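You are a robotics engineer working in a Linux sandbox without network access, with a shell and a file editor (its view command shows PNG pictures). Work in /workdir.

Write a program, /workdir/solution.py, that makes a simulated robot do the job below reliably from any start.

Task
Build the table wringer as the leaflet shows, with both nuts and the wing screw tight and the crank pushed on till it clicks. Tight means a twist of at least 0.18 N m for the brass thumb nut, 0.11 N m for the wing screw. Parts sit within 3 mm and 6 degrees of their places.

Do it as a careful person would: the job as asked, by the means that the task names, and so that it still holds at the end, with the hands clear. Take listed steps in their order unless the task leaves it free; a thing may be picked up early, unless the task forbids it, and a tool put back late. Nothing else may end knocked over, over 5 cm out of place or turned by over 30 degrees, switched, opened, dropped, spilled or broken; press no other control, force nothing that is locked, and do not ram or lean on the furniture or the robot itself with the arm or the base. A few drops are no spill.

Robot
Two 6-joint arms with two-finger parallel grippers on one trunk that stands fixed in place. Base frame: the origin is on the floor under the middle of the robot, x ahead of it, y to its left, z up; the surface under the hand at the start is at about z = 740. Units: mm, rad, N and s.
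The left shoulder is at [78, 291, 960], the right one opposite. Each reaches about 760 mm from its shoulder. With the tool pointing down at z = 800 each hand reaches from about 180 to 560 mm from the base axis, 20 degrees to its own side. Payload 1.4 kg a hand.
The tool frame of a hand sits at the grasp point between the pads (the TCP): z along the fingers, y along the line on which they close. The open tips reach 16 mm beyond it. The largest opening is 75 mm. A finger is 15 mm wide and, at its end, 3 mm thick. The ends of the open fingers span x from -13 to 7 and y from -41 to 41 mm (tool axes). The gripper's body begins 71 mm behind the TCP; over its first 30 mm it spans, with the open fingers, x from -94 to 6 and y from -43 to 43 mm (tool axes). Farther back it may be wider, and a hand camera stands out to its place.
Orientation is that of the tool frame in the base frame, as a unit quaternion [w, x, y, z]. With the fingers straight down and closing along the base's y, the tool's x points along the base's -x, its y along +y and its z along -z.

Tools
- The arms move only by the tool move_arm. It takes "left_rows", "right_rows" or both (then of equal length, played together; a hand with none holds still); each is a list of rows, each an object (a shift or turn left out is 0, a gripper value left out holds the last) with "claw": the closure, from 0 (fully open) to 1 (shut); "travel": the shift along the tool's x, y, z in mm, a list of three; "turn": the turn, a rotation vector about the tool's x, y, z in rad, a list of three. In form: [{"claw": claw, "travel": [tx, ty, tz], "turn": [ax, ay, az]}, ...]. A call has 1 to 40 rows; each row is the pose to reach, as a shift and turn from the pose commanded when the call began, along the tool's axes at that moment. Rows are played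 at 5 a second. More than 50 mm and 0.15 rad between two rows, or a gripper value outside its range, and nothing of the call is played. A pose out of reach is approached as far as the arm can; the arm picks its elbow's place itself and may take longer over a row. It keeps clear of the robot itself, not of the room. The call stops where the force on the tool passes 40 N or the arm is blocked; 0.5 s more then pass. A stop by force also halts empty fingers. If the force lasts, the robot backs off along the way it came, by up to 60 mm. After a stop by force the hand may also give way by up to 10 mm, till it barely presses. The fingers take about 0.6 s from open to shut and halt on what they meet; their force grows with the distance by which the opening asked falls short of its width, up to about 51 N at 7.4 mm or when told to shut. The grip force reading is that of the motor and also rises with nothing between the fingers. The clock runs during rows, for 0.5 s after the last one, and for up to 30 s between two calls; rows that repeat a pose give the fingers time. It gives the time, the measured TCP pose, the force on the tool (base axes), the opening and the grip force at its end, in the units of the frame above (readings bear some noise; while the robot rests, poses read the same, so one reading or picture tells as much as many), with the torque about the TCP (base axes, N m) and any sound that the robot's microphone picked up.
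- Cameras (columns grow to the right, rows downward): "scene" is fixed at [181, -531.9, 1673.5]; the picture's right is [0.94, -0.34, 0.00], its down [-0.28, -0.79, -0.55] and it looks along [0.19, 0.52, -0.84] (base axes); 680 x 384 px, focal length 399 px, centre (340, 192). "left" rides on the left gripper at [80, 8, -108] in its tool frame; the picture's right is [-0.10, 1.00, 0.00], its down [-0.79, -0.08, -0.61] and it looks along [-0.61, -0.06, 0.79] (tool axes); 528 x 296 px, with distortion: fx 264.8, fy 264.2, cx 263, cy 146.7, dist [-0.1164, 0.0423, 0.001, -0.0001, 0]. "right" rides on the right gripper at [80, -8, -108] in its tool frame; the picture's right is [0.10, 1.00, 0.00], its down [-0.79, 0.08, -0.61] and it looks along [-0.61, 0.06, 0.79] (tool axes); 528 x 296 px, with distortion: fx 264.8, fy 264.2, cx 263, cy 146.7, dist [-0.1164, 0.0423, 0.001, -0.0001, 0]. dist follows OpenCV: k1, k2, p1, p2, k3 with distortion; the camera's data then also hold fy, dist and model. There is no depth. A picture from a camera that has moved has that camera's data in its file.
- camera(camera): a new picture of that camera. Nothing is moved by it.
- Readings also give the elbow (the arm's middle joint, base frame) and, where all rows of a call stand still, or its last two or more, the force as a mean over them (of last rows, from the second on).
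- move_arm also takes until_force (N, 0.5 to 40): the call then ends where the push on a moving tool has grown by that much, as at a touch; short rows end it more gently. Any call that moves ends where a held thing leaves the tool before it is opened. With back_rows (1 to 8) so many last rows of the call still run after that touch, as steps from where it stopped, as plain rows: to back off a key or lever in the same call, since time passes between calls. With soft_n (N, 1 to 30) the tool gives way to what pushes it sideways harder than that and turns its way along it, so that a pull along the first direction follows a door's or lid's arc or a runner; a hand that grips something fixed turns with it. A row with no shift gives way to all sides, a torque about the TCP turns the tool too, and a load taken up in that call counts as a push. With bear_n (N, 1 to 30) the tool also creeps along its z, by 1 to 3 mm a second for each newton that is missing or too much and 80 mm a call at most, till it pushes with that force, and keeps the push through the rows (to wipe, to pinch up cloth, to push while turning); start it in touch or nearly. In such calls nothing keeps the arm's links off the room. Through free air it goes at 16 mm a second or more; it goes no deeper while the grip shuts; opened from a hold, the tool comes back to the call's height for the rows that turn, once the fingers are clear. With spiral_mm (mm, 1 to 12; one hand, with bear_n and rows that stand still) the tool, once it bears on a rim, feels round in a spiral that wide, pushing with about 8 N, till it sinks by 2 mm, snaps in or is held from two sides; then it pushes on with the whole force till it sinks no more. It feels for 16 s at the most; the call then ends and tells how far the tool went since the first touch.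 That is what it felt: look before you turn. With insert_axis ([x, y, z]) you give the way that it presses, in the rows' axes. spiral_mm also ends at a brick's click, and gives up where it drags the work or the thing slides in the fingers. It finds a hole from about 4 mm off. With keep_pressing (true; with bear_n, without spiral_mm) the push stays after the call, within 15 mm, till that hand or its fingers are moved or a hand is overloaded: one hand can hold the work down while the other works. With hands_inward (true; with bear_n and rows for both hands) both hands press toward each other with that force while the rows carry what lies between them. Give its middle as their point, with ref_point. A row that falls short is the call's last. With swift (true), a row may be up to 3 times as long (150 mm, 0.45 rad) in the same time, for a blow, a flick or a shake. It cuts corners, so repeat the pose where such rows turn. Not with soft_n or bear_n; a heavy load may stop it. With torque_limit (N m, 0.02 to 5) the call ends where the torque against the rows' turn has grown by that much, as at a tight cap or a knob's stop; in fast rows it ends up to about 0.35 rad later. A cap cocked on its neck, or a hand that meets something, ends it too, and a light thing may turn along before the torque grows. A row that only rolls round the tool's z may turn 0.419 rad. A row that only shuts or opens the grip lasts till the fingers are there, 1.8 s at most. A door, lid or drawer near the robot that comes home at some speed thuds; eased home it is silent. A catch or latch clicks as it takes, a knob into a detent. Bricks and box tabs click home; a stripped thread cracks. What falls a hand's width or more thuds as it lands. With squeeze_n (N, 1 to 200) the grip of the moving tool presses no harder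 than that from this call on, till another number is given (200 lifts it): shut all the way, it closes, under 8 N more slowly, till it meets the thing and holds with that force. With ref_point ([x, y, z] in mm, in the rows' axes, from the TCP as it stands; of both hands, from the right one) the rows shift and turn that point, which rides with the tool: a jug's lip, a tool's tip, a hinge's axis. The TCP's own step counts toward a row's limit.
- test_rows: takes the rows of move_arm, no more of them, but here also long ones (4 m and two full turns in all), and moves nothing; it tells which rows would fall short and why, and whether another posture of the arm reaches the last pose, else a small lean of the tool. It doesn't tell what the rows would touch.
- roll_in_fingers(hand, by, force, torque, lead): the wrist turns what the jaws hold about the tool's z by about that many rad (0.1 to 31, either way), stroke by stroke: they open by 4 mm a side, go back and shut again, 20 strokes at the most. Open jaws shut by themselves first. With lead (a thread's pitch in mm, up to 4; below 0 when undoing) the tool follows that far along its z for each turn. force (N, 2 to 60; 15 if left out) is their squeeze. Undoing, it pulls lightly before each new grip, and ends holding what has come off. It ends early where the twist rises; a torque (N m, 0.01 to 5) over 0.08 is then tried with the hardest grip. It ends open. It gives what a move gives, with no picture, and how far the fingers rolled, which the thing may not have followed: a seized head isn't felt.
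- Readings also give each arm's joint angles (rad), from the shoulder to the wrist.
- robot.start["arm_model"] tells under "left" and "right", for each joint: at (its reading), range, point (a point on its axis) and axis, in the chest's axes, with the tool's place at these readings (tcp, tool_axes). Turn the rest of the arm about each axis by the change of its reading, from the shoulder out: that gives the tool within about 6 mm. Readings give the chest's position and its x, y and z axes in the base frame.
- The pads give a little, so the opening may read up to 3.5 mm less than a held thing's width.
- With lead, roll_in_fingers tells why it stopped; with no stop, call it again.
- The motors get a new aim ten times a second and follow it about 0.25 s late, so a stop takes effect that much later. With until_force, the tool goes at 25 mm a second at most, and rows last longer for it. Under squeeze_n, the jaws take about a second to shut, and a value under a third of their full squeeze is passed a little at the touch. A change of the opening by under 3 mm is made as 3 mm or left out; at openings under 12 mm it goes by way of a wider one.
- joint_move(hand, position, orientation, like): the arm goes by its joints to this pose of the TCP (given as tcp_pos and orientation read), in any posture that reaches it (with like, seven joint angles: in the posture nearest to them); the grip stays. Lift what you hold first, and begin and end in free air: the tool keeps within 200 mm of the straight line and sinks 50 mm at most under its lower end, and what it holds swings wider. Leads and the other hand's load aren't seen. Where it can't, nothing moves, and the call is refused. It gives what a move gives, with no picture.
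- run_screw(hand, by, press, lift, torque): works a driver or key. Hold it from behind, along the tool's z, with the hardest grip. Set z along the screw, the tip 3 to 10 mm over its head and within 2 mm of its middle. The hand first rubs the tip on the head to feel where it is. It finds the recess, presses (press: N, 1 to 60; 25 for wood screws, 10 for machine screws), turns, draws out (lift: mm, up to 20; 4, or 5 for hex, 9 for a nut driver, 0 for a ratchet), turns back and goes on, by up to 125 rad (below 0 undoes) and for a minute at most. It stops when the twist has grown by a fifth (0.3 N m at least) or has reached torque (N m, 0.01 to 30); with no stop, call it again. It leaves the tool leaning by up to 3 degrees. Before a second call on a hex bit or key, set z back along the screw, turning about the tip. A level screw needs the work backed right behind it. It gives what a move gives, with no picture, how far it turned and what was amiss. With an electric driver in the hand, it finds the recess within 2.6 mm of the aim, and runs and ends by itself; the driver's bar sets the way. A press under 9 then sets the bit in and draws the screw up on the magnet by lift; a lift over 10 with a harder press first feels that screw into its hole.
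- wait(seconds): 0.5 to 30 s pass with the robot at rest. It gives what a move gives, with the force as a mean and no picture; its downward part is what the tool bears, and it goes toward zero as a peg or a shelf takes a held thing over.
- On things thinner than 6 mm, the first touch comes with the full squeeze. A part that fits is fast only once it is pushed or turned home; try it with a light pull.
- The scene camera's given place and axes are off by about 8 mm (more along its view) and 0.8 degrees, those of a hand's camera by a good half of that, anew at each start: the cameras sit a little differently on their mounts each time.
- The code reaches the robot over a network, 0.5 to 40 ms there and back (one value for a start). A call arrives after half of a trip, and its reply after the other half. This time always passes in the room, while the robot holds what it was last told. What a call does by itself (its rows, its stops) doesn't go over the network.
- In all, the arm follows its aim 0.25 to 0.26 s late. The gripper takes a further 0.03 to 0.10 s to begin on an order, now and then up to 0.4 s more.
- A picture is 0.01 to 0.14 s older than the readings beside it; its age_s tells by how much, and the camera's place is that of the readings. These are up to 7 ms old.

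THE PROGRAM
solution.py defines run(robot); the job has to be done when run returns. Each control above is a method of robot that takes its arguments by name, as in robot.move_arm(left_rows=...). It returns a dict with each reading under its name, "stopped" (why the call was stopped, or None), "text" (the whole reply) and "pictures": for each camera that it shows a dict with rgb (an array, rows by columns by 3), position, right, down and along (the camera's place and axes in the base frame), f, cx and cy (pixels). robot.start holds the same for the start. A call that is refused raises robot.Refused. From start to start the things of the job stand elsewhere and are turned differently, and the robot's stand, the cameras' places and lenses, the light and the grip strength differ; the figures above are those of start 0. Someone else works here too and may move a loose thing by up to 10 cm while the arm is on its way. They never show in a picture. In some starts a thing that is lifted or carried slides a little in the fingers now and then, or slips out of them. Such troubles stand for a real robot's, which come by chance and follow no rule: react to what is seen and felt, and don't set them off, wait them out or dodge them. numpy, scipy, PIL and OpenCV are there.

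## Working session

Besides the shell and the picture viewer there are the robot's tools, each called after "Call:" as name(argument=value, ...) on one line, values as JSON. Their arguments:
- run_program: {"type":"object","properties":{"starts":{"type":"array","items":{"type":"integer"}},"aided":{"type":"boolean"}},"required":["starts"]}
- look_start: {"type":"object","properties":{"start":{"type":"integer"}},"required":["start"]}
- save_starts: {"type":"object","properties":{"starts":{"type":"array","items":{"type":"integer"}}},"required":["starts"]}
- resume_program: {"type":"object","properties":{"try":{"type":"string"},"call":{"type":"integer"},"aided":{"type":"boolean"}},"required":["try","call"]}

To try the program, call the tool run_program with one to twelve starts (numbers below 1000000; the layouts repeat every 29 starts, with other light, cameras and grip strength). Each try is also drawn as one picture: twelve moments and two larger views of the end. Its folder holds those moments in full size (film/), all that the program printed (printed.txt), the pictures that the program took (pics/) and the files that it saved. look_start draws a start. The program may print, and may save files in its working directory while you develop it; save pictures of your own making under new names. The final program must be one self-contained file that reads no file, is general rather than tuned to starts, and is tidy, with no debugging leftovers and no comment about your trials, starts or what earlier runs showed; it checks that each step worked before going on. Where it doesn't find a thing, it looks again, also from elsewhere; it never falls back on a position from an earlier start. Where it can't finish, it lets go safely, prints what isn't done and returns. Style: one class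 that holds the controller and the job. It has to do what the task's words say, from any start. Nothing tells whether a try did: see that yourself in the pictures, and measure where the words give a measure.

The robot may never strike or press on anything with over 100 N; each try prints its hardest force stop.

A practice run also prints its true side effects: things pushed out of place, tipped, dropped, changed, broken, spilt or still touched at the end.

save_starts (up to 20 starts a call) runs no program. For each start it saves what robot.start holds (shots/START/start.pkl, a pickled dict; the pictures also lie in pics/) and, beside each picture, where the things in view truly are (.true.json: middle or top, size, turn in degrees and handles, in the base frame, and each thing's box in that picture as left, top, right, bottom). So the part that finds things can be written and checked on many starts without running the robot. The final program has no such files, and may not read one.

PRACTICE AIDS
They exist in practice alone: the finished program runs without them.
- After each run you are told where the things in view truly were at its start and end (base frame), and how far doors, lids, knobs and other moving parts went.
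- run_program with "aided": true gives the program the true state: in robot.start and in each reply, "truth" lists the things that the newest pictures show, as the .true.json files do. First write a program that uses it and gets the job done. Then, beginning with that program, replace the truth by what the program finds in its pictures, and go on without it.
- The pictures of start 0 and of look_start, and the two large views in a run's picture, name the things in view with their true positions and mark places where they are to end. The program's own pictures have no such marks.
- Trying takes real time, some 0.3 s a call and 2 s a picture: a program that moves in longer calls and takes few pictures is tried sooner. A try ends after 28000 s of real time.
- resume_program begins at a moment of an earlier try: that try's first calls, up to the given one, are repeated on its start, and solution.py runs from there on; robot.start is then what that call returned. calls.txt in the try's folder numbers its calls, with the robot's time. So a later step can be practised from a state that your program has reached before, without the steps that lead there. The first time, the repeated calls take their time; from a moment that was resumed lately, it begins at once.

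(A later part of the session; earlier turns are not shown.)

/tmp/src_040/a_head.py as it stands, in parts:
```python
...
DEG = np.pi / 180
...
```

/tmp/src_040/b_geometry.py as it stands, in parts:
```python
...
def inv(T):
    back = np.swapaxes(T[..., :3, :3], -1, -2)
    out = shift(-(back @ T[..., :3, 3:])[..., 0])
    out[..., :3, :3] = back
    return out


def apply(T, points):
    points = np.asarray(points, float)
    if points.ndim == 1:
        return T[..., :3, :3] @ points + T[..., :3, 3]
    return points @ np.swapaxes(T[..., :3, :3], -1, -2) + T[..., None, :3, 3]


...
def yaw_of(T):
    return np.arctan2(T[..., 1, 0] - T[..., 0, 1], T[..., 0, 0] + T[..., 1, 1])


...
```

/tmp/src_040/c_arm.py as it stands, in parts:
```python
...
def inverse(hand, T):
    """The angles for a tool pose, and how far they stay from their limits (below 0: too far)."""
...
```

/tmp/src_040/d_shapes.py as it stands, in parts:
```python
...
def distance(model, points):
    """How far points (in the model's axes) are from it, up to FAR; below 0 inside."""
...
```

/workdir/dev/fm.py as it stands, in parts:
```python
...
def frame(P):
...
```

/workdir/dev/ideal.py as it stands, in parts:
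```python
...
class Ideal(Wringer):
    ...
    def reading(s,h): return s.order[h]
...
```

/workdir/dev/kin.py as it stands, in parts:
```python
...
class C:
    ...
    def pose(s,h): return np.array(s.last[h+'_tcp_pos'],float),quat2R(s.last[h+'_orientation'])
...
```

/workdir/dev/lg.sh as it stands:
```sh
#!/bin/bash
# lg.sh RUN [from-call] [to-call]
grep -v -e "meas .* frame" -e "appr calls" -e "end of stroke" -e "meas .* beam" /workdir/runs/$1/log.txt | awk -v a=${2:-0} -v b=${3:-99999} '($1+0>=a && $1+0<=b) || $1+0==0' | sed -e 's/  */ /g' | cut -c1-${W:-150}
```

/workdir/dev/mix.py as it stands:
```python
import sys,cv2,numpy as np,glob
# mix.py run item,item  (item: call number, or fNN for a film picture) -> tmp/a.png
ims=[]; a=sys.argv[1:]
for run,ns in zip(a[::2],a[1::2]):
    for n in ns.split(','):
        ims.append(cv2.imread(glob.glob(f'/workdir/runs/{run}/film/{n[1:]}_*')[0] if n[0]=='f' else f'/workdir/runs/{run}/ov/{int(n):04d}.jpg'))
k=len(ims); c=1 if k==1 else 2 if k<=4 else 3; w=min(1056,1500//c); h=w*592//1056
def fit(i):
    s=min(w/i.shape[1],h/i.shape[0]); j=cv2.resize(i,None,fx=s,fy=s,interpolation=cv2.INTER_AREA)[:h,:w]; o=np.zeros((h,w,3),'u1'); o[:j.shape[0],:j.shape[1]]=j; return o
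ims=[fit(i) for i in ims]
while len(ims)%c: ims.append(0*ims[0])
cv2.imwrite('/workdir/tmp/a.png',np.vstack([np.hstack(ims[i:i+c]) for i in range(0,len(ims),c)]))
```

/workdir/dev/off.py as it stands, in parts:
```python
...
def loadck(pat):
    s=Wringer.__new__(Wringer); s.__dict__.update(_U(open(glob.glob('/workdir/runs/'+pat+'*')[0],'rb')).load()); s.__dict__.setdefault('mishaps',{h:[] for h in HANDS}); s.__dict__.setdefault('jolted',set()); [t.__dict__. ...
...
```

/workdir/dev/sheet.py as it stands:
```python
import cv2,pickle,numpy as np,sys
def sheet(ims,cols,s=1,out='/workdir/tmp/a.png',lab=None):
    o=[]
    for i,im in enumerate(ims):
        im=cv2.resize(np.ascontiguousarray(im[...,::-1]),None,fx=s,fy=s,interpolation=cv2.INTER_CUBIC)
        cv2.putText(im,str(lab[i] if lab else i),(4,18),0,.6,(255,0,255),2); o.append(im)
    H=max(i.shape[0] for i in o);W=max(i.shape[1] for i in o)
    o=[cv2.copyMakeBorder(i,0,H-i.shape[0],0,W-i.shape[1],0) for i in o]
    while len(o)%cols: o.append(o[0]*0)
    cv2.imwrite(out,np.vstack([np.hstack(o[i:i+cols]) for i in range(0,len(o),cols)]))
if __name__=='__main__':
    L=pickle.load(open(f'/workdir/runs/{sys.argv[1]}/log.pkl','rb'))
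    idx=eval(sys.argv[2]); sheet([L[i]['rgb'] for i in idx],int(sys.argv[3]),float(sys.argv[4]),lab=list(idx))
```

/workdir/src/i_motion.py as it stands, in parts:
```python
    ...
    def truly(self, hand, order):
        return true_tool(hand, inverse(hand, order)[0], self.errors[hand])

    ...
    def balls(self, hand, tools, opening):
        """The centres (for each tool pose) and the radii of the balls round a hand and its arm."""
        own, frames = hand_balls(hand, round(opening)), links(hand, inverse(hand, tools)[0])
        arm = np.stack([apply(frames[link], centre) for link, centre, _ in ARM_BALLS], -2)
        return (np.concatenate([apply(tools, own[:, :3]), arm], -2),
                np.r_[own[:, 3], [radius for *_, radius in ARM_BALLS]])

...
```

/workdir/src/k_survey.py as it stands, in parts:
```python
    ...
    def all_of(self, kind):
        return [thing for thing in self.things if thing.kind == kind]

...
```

View /workdir/tmp/a.png

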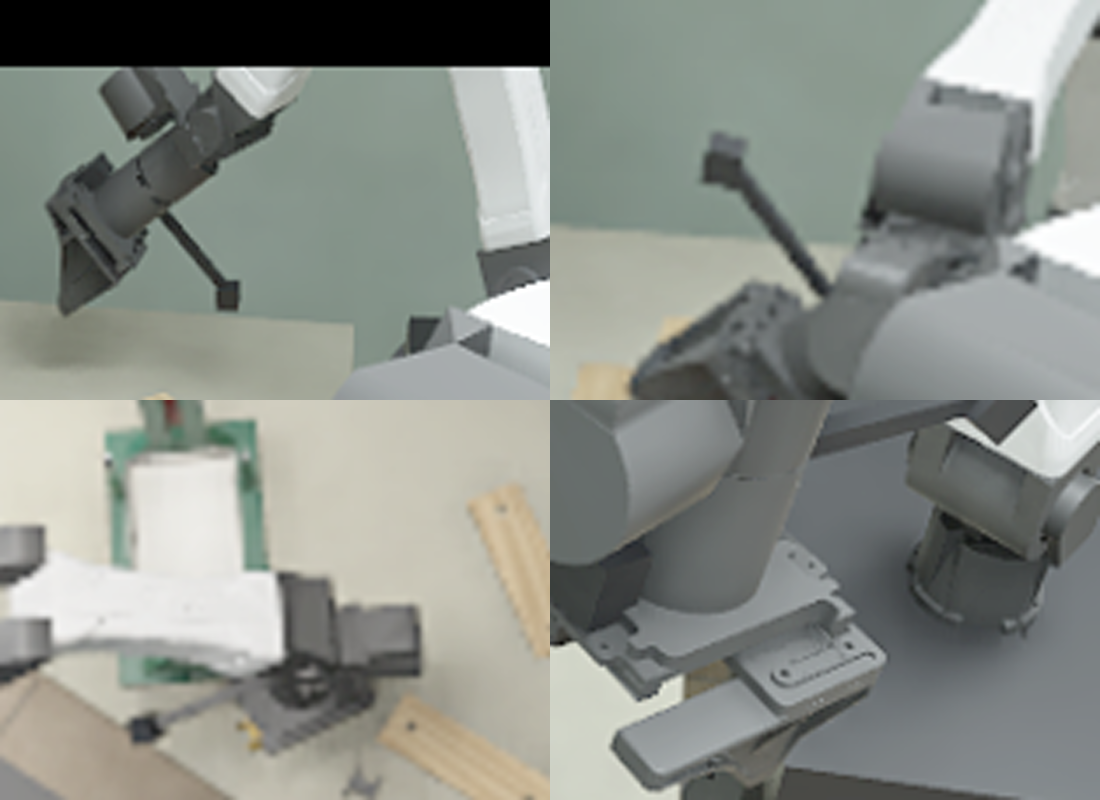

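```bash
cd /workdir && export OMP_NUM_THREADS=1 && cat > tmp/t.py <<'EOF'
exec(open('/workdir/dev/off.py').read())
s=loadck('041_start144/ck*crash')
b=[t for t in s.all_of('bearing') if not t.seat][0]
T=s.mishaps['left'][-1]; print('target',T[:3,3],T[:3,2]); print('now',s.tool('left')[:3,3],s.tool('left')[:3,2],'order',s.truly('left',s.order['left'])[:3,3],s.reply['left_force'],s.reply['left_torque'],s.reply['left_elbow'],s.reply['left_joint angles'])
print(inverse('left',s.order['left']), inverse('left',s.reading('left')))
for tool in (T,s.tool('left')):
  c,r=s.balls('left',tool[None],52)
  for t in s.things:
    g=distance(t.model,apply(inv(t.pose),c[0]))-r
    if g.min()<20: print(t.kind,g.min().round(1),g.argmin(),len(r),c[0][g.argmin()],r[g.argmin()])
  print('floor',(c[0,:,2]-r).min()-740,(c[0,:,2]-r).argmin())
print(s.all_of('leaflet')[0].pose[:3,3],yaw_of(s.all_of('leaflet')[0].pose)/DEG, s.frame.pose[:3,3],yaw_of(s.frame.pose)/DEG)
print(s.errors['left']*np.r_[[1/DEG]*16,1,1,1,1/DEG,1/DEG,1,1,1,1/DEG,1/DEG])
print(s.reply['text'][:600])
EOF
python3 tmp/t.py;  python3 dev/mix.py 041_start144 f11; python3 -c "
import cv2;f=cv2.imread('/workdir/runs/041_start144/film.png');cv2.imwrite('/workdir/tmp/a.png',f[600:])"
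```

```text
target [689.71  78.56 759.16] [ 0.79  0.01 -0.62]
now [691.85  66.2  783.09] [ 0.8  -0.01 -0.59] order [690.8   69.52 788.35] [8.4, -5.2, -4.0] [-0.06, -0.08, 0.05] [313.8, 191.1, 1023.1] [0.403, 1.332, 0.0, 0.716, 0.223, 1.862, 0.284]
(array([-0.4 ,  1.31,  0.73,  0.23,  0.29,  0.28]), np.float64(0.10363491521955022)) (array([-0.4 ,  1.33,  0.72,  0.22,  0.29,  0.28]), np.float64(0.09719034596778481))
frame 7.6 316 322 [495.14 115.13 971.08] 38.0
bearing 2.6 11 322 [700.91  50.87 756.59] 1.9
floor 1.6320718025738188 312
bearing 7.3 6 322 [700.7   93.55 770.09] 1.5166666666666666
floor 21.470615642909706 312
[751.69  12.71 740.  ] 1.13173307785517 [410.46 112.11 740.  ] -141.39158171041734
[-0.6   0.28  0.32 -1.77  1.62 -0.94  0.01 -0.02 -0.01 -0.    0.    0.    0.07  0.07  0.2   1.55 -4.65 -0.3   0.23 -0.28 -1.58  0.07  0.27 -0.5   0.01 -0.2 ]
time: 459.3
left_tcp_pos: [695.5, 68.0, 778.7]
left_orientation: [0.437, -0.008, 0.899, -0.017]
left_force: [8.4, -5.2, -4.0]
left_mean force: [5.18, -2.41, -4.43]
left_torque: [-0.06, -0.08, 0.05]
left_width: 51.6
left_grasp_force: 0.0
left_joint angles: [0.403, 1.332, 0.0, 0.716, 0.223, 1.862, 0.284]
left_elbow: [313.8, 191.1, 1023.1]
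right_tcp_pos: [219.2, -519.6, 1021.6]
right_orientation: [0.073, 0.339, 0.937, -0.037]
right_force: [1.3, -2.2, 0.4]
right_mean force: [1.71, -2.24, 0.52]
right_torque: [-0.04, -0.09, -0.05]
right_width: 32.5
right_grasp_force: 0.1
right_joint angles: [-0.918,
```

View /workdir/tmp/a.png

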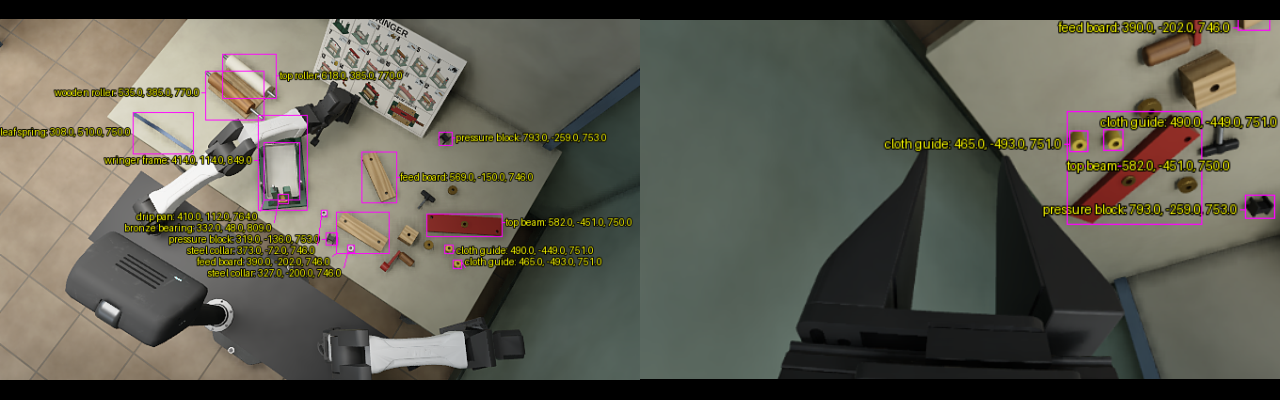

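```bash
cd /workdir && W=190 dev/lg.sh 041_start160 195 380 | grep -v -E "Traceback|File|\^|~|^ |Setback|^$" | cut -c1-175 | head -90
```

```text
196 325s meas 196 bearing share 0.92 n 84 sur 0 [-0. -0.1 -0.1] [-0. 0. -0.]
196 325s INSTALL bearing [100. 0. 58.]
196 325s PLAN bearing left cost 8.2 tilt 30 lean 0 at [ 0. 0. 15.] [353.3 356.1 740. ] -> [517.6 203.9 868. ] cpu 0.3
199 329s meas 199 bearing share 0.96 n 135 sur 1 [ 0.8 1.5 -0.3] [0.1 0. 0.5]
202 334s shut 24.8 [-1.7, -1.5, 1.0]
204 336s load 204 bearing share 0.95 n 107 w 24.8 [-0.9 -0. -0.1] [ 0.4 -0.9 -0.1]
206 339s load 206 bearing share 0.97 n 107 w 24.8 [-0.8 0. -0.3] [ 0.5 -0.5 0.1]
212 346s load 212 bearing share 0.86 n 107 w 24.8 [-0.8 0. -0.3] [ 0.4 -0.1 -0. ]
217 350s creep to 112.0 True 0.7,0.9,123.5 -0.3,0.6,120.5 -0.8,0.1,117.6 -0.8,-0.0,116.0 -0.7,-0.1,114.1 -0.9,-0.8,112.1 F [3.8, -0.2, 3.2]
222 356s creep to 70.0 True 0.5,-0.1,77.5 0.5,-0.1,74.3 0.8,-0.1,71.9 0.6,-0.2,69.8 F [-0.9, 0.0, 2.7]
225 359s GAUGE 225 bearing [-0.1 1.5 2.9] True 0.90/26 0.85/27 0.68/32 0.56/47 0.48/55 [ 0.7 -0.2 180. ]
225 359s CK bearing cpu 84 rss 360
225 359s INSTALL bearing [-100. 0. 58.]
225 359s PLAN bearing left cost 2.7 tilt -20 lean 0 at [ 0. 0. 15.] [230.9 477.3 740. ] -> [400. -60. 740.] cpu 0.3
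225 359s PLAN bearing left cost 5.8 tilt 0 lean 0 at [ 0. 0. 15.] [400. -60. 740.] -> [365.5 74.7 838. ] cpu 0.3
228 367s meas 228 bearing share 0.00 n 84 sur 0 BAD [-0. -0. 0.] [-0. 0. -0.1]
228 367s meas 228 bearing share 0.00 n 83 sur 0 BAD [ 0. -0.1 0. ] [-0. 0. -0.4]
228 367s SETBACK the bearing is not where it was
228 367s RECOVER
230 370s meas 230 bearing share 0.99 n 142 sur 0 [-0. 0. -0.2] [-0. 0. 0.]
230 370s INSTALL bearing [-100. 0. 58.]
230 370s PLAN bearing left cost 5.3 tilt 0 lean 0 at [ 0. 0. 15.] [249.8 401.4 740. ] -> [365.4 74.8 838. ] cpu 0.0
233 375s meas 233 bearing share 0.91 n 113 sur 0 [ 0.9 -0.5 0.1] [-0. -0. -0.1]
237 380s shut 24.4 [-3.1, -1.3, 2.6]
239 382s load 239 bearing share 0.92 n 97 w 24.4 [ 0.2 -0. 0.2] [ 0.4 -2. -0.1]
240 388s ARRIVAL left [ 21. -15.5 -0.2]
241 388s load 241 bearing share 0.92 n 99 w 24.4 [-0.3 -0. 0.1] [ 0.3 -0.5 0.1]
244 393s > move_arm | stopped in row 5 (left hand): the force on the tool changed by as much as was asked; the commanded pose now lies on the row's line, as far along as the t
246 411s FEEL False [ -1.3 14. 159.2] [ -5. 12. 159.] [7.8, -3.6, 9.7]
247 412s > move_arm | stops so far: 1, the hardest at 41 N stopped in row 6 (left hand): the force on the tool passed its limit at 41 N (the readings are from after the stop);
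248 415s > move_arm | stops so far: 2, the hardest at 51 N stopped in row 9 (left hand): the force on the tool passed its limit at 51 N (the readings are from after the stop);
250 417s > move_arm | stops so far: 3, the hardest at 51 N stopped in row 4 (left hand): the force on the tool passed its limit at 48 N (the readings are from after the stop);
252 435s FEEL False [ -1. 13.5 157.1] [ -6.7 17.5 158.4] [6.5, -5.7, 10.0]
253 437s > move_arm | stops so far: 4, the hardest at 51 N stopped in row 6 (left hand): the force on the tool passed its limit at 41 N (the readings are from after the stop);
254 440s > move_arm | stops so far: 5, the hardest at 51 N stopped in row 9 (left hand): the force on the tool passed its limit at 46 N (the readings are from after the stop);
256 443s > move_arm | stops so far: 6, the hardest at 51 N stopped in row 5 (left hand): the force on the tool passed its limit at 45 N (the readings are from after the stop);
258 461s > move_arm | the left tool went since the first touch: [-1.1, 10.4, -39.9] stops so far: 6, the hardest at 51 N stopped in row 1 (left hand): it sank and bears again,
258 461s FEEL False [ -3.7 17.1 156.6] [ 0.8 26.8 118.5] [0.5, -2.7, 2.5]
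262 466s load 262 bearing share 0.94 n 90 w 24.4 [-0.3 -0.1 0.1] [-0.1 -0.6 0. ]
272 476s creep to 112.0 False 4.2,5.8,129.6 2.6,3.3,125.4 2.4,3.0,125.3 2.2,5.2,124.5 2.8,2.0,124.5 2.6,6.8,123.3 F [-10.7, 21.3, 19.3]
274 481s > move_arm | the left tool went since the first touch: [-1.8, 2.5, -1.5] stops so far: 7, the hardest at 51 N stopped in row 1 (left hand): the force on the tool pass
274 481s FEEL False [ 2.6 6.8 123.3] [ 6.7 18. 124.9] [-8.7, 8.9, 0.7]
277 484s > move_arm | left hand out of reach, approached as far as the arm can: row 2 (row 2: joint 4 at its end (1 is at the shoulder); short by 9.0 mm and 0.0 rad) stops so 
278 485s > move_arm | left hand out of reach, approached as far as the arm can: row 2 (row 2: joint 4 at its end (1 is at the shoulder); short by 10.0 mm and 0.0 rad) stops so
279 486s > move_arm | left hand out of reach, approached as far as the arm can: row 1 (row 1: joint 4 at its end (1 is at the shoulder); short by 14.0 mm and 0.0 rad) stops so
279 486s SETBACK the bearing does not go in
279 486s RECOVER
280 489s > move_arm | stops so far: 8, the hardest at 51 N stopped in row 12 (left hand): the force on the tool passed its limit at 41 N (the readings are from after the stop)
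280 489s RECOVER
281 492s > move_arm | stops so far: 8, the hardest at 51 N stopped in row 8 (left hand): the force on the tool changed by as much as was asked; the commanded pose now lies on 
282 495s > move_arm | stops so far: 9, the hardest at 55 N stopped in row 10 (left hand): the force on the tool passed its limit at 55 N (the readings are from after the stop)
282 495s RECOVER
284 500s ARRIVAL left [ 0. 22.9 8.1]
285 500s load 285 bearing share 0.79 n 103 w 25.1 [-1.1 0.1 -0.5] [ 0.3 -2.6 -0. ]
290 506s meas 290 bearing share 0.90 n 123 sur 2 [ 4.3 -1.8 -0.1] [ 0. -0. -0.5]
304 546s INSTALL bearing [-100. 0. 58.]
304 546s PLAN bearing left cost 6.8 tilt 0 lean 0 at [ 0. 0. 15.] [246.3 404.7 740. ] -> [365.7 74.5 868. ] cpu 0.3
307 553s meas 307 bearing share 0.94 n 122 sur 1 [ 0.6 -1. 0.3] [-0. 0. 0.1]
312 559s shut 24.8 [-3.5, -4.0, 3.7]
314 561s load 314 bearing share 0.93 n 104 w 24.8 [-0.1 -0. 0.5] [-0. -2.2 0.2]
315 567s ARRIVAL left [ 25.3 -16.8 -0.8]
316 567s load 316 bearing share 0.94 n 105 w 24.8 [-0.6 -0.1 0.4] [-0. -0.5 0.2]
321 574s load 321 bearing share 0.92 n 97 w 24.8 [-0.6 -0.1 0.6] [-0.1 -0.6 0.2]
327 580s creep to 112.0 True 0.2,0.7,128.9 0.2,0.5,121.4 -0.0,0.3,119.9 0.4,-0.4,117.9 0.1,1.6,113.8 -0.1,1.0,112.0 F [3.9, -3.5, 1.9]
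331 585s creep to 70.0 True -1.7,3.2,73.5 -0.8,2.4,71.8 -1.0,0.1,69.5 F [-6.3, 6.0, -0.9]
332 586s > move_arm | heard: thud stops so far: 9, the hardest at 55 N
334 588s GAUGE 334 bearing None False 0.42/17 0.37/21 0.27/23 0.25/30 0.36/32 [ 1.7 -0.2 179.5]
338 603s GAUGE 338 bearing None False 0.41/33 0.48/36 0.31/45 0.37/65 0.39/54 [ -0.1 -0. -179.2]
340 606s GAUGE 340 bearing None False 0.38/33 0.52/41 0.53/48 0.51/50 0.43/53 [ 0.8 -0.3 -179.5]
343 617s GAUGE 343 bearing None False 0.52/6 0.59/5 0.26/37 0.39/69 0.40/85 [ 1.1 0.7 178.6]
346 628s GAUGE 346 bearing None False 0.28/27 0.26/26 0.19/51 0.29/62 0.28/71 [ -0.1 -0.3 180. ]
348 631s GAUGE 348 bearing None False 0.46/36 0.55/37 0.46/43 0.48/56 0.49/61 [ -1.1 -0.5 -179.9]
350 634s GAUGE 350 bearing None False 0.46/38 0.43/58 0.39/55 0.46/55 0.45/68 [ -0.6 -0.9 179.1]
350 634s SETBACK the bearing does not sit in its place
350 634s RECOVER
362 671s meas 362 bearing share 0.90 n 102 sur 0 [ 0.1 -0. -0.3] [-0. 0. -0.4]
362 671s INSTALL bearing [-100. 0. 58.]
362 671s TUG bearing left [367.2 67.8 740. ] z [ 0. 0. -100.] y [ 84. -54. 0.] reach 0.668
363 677s ARRIVAL right [ 6.9 -1.5 -1.4]
367 688s meas 367 bearing share 0.93 n 143 sur 0 [ 0.9 1. -0.3] [ 0. -0. -0.4]
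372 694s shut 27.1 [-3.2, 5.3, 1.8]
376 703s meas 376 bearing share 0.96 n 105 sur 0 [0.1 0. 0.2] [-0. -0. -0.]
376 703s tugged to [342.7 58.7 740. ]
376 703s SETBACK the place of the bearing is out of reach
376 703s CK crash cpu 112 rss 360
```

```bash
cd /workdir; wc -l src/*.py; ls runs | tail -12; cat src/i_motion.py
```

```text
    30 src/a_head.py
    94 src/b_geometry.py
   124 src/c_arm.py
   125 src/d_shapes.py
   120 src/e_parts.py
   328 src/f_picture.py
   184 src/fz_grips.py
   130 src/g_filter.py
   165 src/h_find.py
   253 src/i_motion.py
   233 src/j_plan.py
   227 src/k_survey.py
   144 src/l_hands.py
   262 src/m_walk.py
   396 src/n_job.py
     4 src/z_run.py
  2819 total
040_start123
040_start124
040_start133
041_start144
041_start149
041_start155
041_start156
041_start157
041_start158
041_start159
041_start160
041_start161
    # -- moving: an order is a pose as the motors read it, all other poses are true ones --------

    def call(self, control, **arguments):
        try:
            self.reply = getattr(self.robot, control)(**arguments)
        except self.robot.Refused as refusal:
            raise Setback(f"a move was refused: {refusal}") from None
        self.clicked |= any(sound in str(self.reply.get("heard")) for sound in ("click", "snap"))
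        return self.reply

    def reading(self, hand):
        T = shift(self.reply[hand + "_tcp_pos"])
        T[:3, :3] = Rotation.from_quat(np.roll(self.reply[hand + "_orientation"], -1)).as_matrix()
        return T

    def width(self, hand):
        return self.reply[hand + "_width"]

    def truly(self, hand, order):
        return true_tool(hand, inverse(hand, order)[0], self.errors[hand])

    def tool(self, hand):
        return self.truly(hand, self.reading(hand))

    def aim(self, hand, T, rounds=3):
        """The order that brings the tool to a pose."""
        order = T
        for _ in range(rounds):
            q = inverse(hand, order)[0]
            order = T @ inv(true_tool(hand, q, self.errors[hand])) @ forward(hand, q)
        return order

    def reach(self, hand, T):
        return inverse(hand, self.aim(hand, T, 1))[1]

    def play(self, hand, orders, opening=None, hold=2, **options):
        """Plays orders as rows; tells whether they ran to their end.

        A row that falls a little short ends a call, and the next call goes on from there."""
        orders = list(orders) + [orders[-1]] * hold
        for _ in range(24):
            steps = untwist(inv(self.order[hand]) @ np.array(orders[:40])).round(6)
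            count = int(np.argmax(np.r_[norm(steps[:, 3:]) > 2.3, True]))
            rows = [{"travel": v[:3].tolist(), "turn": v[3:].tolist()} for v in steps[:count]]
            if opening is not None:
                self.opening[hand] = opening
                rows[0]["claw"] = float(1 - opening / OPEN)
            if self.call("move_arm", **{hand + "_rows": rows}, **options)["stopped"]:
                break
            short = re.search(r"\(row (\d+):.*?short by ([\d.]+) mm and ([\d.]+) rad", self.reply["text"])
            count, mm, rad = map(float, short.groups()) if short else (count, 0, 0)
            last, orders = orders[int(count) - 1], orders[int(count):]
            miss = untwist(inv(last) @ self.reading(hand))
            shares = np.minimum((mm, rad) / (norm(miss.reshape(2, 3)) + 1e-6), 1)
            self.order[hand] = last @ twist(miss * shares.repeat(3))
            if mm > 30 or rad > 0.3 or norm(miss[:3]) > 60:
                break
            if short:
                orders = self.line(self.order[hand], [T for T in orders if not np.allclose(T, last)], 48)
            if not orders:
                return True
        self.order[hand] = self.reading(hand)
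        if self.load[hand] and "left the tool" in str(self.reply["stopped"]):
            self.lose(hand)
        return False

    def halted(self, hand):
        self.jolted.add(hand)
        return Setback(f"the {hand} hand was stopped: {self.reply['stopped'] or 'it falls short'}")

    def lose(self, hand):
        """Notes that a thing has fallen from the fingers."""
        thing = self.load[hand]
        thing.pose, thing.hand, thing.lost = self.tool(hand) @ thing.held, None, True
        self.load[hand] = None
        raise Setback(f"the {thing.kind} slipped from the fingers")

    def line(self, start, orders, step):
        """Rows from one order through others, at most `step` apart."""
        rows = [start]
        for order, mm in zip(orders, np.broadcast_to(step, len(orders))):
            v = untwist(inv(rows[-1]) @ order)
            count = max(norm(v[:3]) / mm, norm(v[3:]) / min(0.11, mm / 120), 1)
            rows += list(between(rows[-1], order, int(np.ceil(count))))
        return rows[1:]

    def move(self, hand, poses, step=25.0, **options):
        """Goes straight through one or more poses."""
        orders = self.aim(hand, np.reshape(poses, (-1, 4, 4)))
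        return self.play(hand, self.line(self.order[hand], orders, step), **options)

    def settle(self, hand):
        """In free air the reading tells where the order truly leads."""
        reading = self.reading(hand)
        near = norm((reading - self.order[hand])[:3, 3]) < 7
        self.order[hand] = between(self.order[hand], reading, 2)[0] if near else reading

    def relax(self, hand):
        """Takes the strain out of an arm that holds something fixed."""
        self.play(hand, self.line(self.order[hand], [shift(0, 0, -1) @ self.reading(hand)], 6))

    def set_fingers(self, hand, opening, **options):
        self.play(hand, [self.order[hand]], float(np.clip(opening, 0, OPEN)), hold=1, **options)

    def look(self, hand):
        pic = picture(self.robot.camera(camera=hand)["pictures"][hand])
        pic.hand, pic.q = hand, inverse(hand, pic.given @ inv(self.given[hand]))[0]
        pic.hidden = hand_mask(pic, self.mount[hand], self.width(hand))
        return pic

    # -- clearance and paths --------------------------------------------------------------------

    def balls(self, hand, tools, opening):
        """The centres (for each tool pose) and the radii of the balls round a hand and its arm."""
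        own, frames = hand_balls(hand, round(opening)), links(hand, inverse(hand, tools)[0])
        arm = np.stack([apply(frames[link], centre) for link, centre, _ in ARM_BALLS], -2)
        return (np.concatenate([apply(tools, own[:, :3]), arm], -2),
                np.r_[own[:, 3], [radius for *_, radius in ARM_BALLS]])

    def gaps(self, points, but=()):
        """How far points (in groups) are from the things on the table."""
        gap = np.full(points.shape[:-1], FAR)
        low, high = points.min(-2), points.max(-2)
        for thing in self.things:
            if thing.hand or thing.lost or any(thing is other for other in but):
                continue
            corners = apply(thing.pose, thing.model.corners)
            a, b = corners.min(0) - FAR, corners.max(0) + FAR
            rows = np.flatnonzero(((high > a) & (low < b)).all(-1))
            i, j = np.nonzero(((points[rows] > a) & (points[rows] < b)).all(-1))
            near = rows[i], j
            gap[near] = np.minimum(gap[near], distance(thing.model, apply(inv(thing.pose), points[near])))
        return gap

    def clearance(self, hand, tools, opening, but=(), load=None, alone=False):
        """The least gap round the hand, and what it holds, at each of a stack of poses."""
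        centres, radii = self.balls(hand, tools, opening)
        if load:
            centres = np.concatenate([centres, apply(tools @ load.held, skin(load.kind))], 1)
            radii = np.r_[radii, np.zeros(len(skin(load.kind)))]
        x, y, z = np.moveaxis(centres, -1, 0)
        body = np.min([np.maximum(np.maximum(x - 173, z - 872), abs(y) - 500), np.hypot(x - 30, y) - 70,
                       np.maximum(np.hypot(x - 60, abs(y) - 300) - 75, z - 1040)], 0)
        camera = apply(inv(links(hand, inverse(hand, tools)[0])[0]) @ tools, (87, 0, -117))
        floor = (z - radii).min(1) - TABLE
        gap = np.min([(self.gaps(centres, but) - radii).min(1), 3 * (body - radii).min(1),
                      2 * (norm(camera[:, :2]) - 65), floor + 5 * np.clip(floor - 1, 0, 1)], 0)
        if alone:
            return gap
        others, sizes = self.balls(OTHER[hand], self.tool(OTHER[hand]), OPEN)
        others = others[sizes > 20][None, :, None] - centres[:, None, radii > 20]
        return np.minimum(gap, (norm(others) - 115).min((1, 2)))

    def route(self, hand, goal, wanted):
        """Rows on a clear way to a pose, or None. Two trees of paths grow till they meet."""
        load = self.load[hand]
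        opening = self.width(hand) if load else self.opening[hand]
        ends = np.array([self.truly(hand, self.order[hand]), goal])
        room = self.clearance(hand, ends, opening, load=load)
        q = inverse(hand, np.array([self.order[hand], self.aim(hand, goal)]))[0]
        start, end = np.clip(q, -JOINT_LIMITS, JOINT_LIMITS)

        def extend(a, b):
            q = np.linspace(a, b, int(joint_span(a, b) / 18) + 2)[1:]
            tools = true_tool(hand, q, self.errors[hand])
            gap = self.clearance(hand, tools, opening, load=load)
            away = norm(tools[:, None, :3, 3] - ends[:, :3, 3])
            clear = gap >= np.minimum((np.minimum(room, 12) - 2 + 0.15 * away).min(1), wanted)
            return Record(q=q[:np.argmin(np.r_[clear, False])], gap=gap, whole=clear.all())

        trees, path = ([[start]], [[end]]), [start, end] if extend(start, end).whole else None
        for turn, target in enumerate(self.postures(hand, start, end) if path is None else ()):
            for tree in trees[::1 - 2 * (turn % 2)]:
                chain = tree[np.argmin(joint_span(np.array([c[-1] for c in tree]), target))]
                grown = extend(chain[-1], target)
                if not len(grown.q):
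                    break
                target = grown.q[-1 if grown.whole else len(grown.q) * 2 // 3]
                tree.append(chain + [target])
            else:
                if grown.whole:
                    path = trees[0][-1] + trees[1][-1][-2::-1]
                    break
        if path is None:
            return None
        for _ in range(24 * (len(path) > 2)):
            i, j = sorted(self.random.choice(len(path) - 1, 2, replace=False))
            a, b = (path[k] + (path[k + 1] - path[k]) * self.random.random() for k in (i, j))
            if extend(a, b).whole:
                path = path[:i + 1] + [a, b] + path[j + 1:]
        q = np.concatenate([[start]] + [np.linspace(a, b, int(joint_span(a, b) / 12) + 2)[1:]
                                        for a, b in zip(path, path[1:])])
        return self.pace(hand, q, self.clearance(hand, true_tool(hand, q, self.errors[hand]),
                                                 opening, load=load))

    def postures(self, hand, start, end, count=300):
        """Random joint angles above the way between two postures, the first ones near to it."""
        share = np.clip(self.random.uniform(-0.4, 1.4, (count, 1)), 0, 1)
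        spread = np.minimum(0.4 + np.arange(count) / 80, 1.6)[:, None]
        noise = self.random.normal(size=(count, 6)) * spread * (40, 40, 0, 0.2, 0.2, 0.35)
        noise[:, 2] = self.random.uniform(20, 260, count)
        q = inverse(hand, shift(noise[:, :3]) @ forward(hand, start + share * (end - start))
                    @ twist(noise * (0, 0, 0, 1, 1, 1)))[0]
        q[:, 3] = np.minimum(q[:, 3], 1.45)
        return q[inverse(hand, forward(hand, q))[1] > 0.05]

    @staticmethod
    def pace(hand, q, gap):
        """Spreads rows over a path of joint angles, the closer the less room there is."""
        tools = forward(hand, q)
        v = untwist(inv(tools[:-1]) @ tools[1:])
        step = np.clip(1.3 * np.minimum(gap[1:], gap[:-1]), 12, 44)
        rows = np.r_[0, np.cumsum(np.maximum(norm(v[:, :3]) / step, norm(v[:, 3:]) / 0.1) + 1e-6)]
        at = np.linspace(0, rows[-1], int(rows[-1]) + 2)[1:]
        return forward(hand, np.stack([np.interp(at, rows, joint) for joint in q.T], 1))

    def travel(self, hand, goal, opening=None):
        """Goes to a pose in free air; the other hand makes room first."""
        if norm(self.reading(OTHER[hand])[:3, 3] - PARKED[OTHER[hand]][:3, 3]) > 60:
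            self.go(OTHER[hand], PARKED[OTHER[hand]])
        self.go(hand, goal, opening)

    def roomy(self, hand, tool, openings):
        """The nearest pose at or above a pose where the fingers have room to change their opening."""
        stops = np.array([tool] + [self.raised(hand, tool, mm) for mm in (15, 30, 45, 65)])
        room = np.min([self.clearance(hand, stops, w) for w in np.linspace(*openings, 7)], 0)
        best = np.argmax(np.where(self.reach(hand, stops) > 0.01, np.minimum(room, 8), -FAR))
        return stops[best] if best else tool

    def go(self, hand, goal, opening=None):
        """The fingers narrow as the hand sets out, and widen as it arrives."""
        stop, narrow = goal, None if opening is None else min(opening, self.opening[hand])
        if narrow != opening:
            stop = self.roomy(hand, goal, (narrow, opening))
        elif opening is not None:
            here = self.truly(hand, self.order[hand])
            start = self.roomy(hand, here, (self.opening[hand], opening))
            if start is not here:
                self.move(hand, start, 12, hold=0)
            self.opening[hand] = opening
        for wanted in (20, 12, 6):
            rows = self.route(hand, stop, wanted)
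            if rows is not None:
                break
        else:
            raise Setback(f"the {hand} hand finds no clear way")
        if not self.play(hand, self.line(self.order[hand], rows, 48), narrow, 2 * (narrow == opening)):
            raise self.halted(hand)
        if narrow != opening:
            self.set_fingers(hand, opening)
        if stop is not goal:
            self.move(hand, goal, 12)
```

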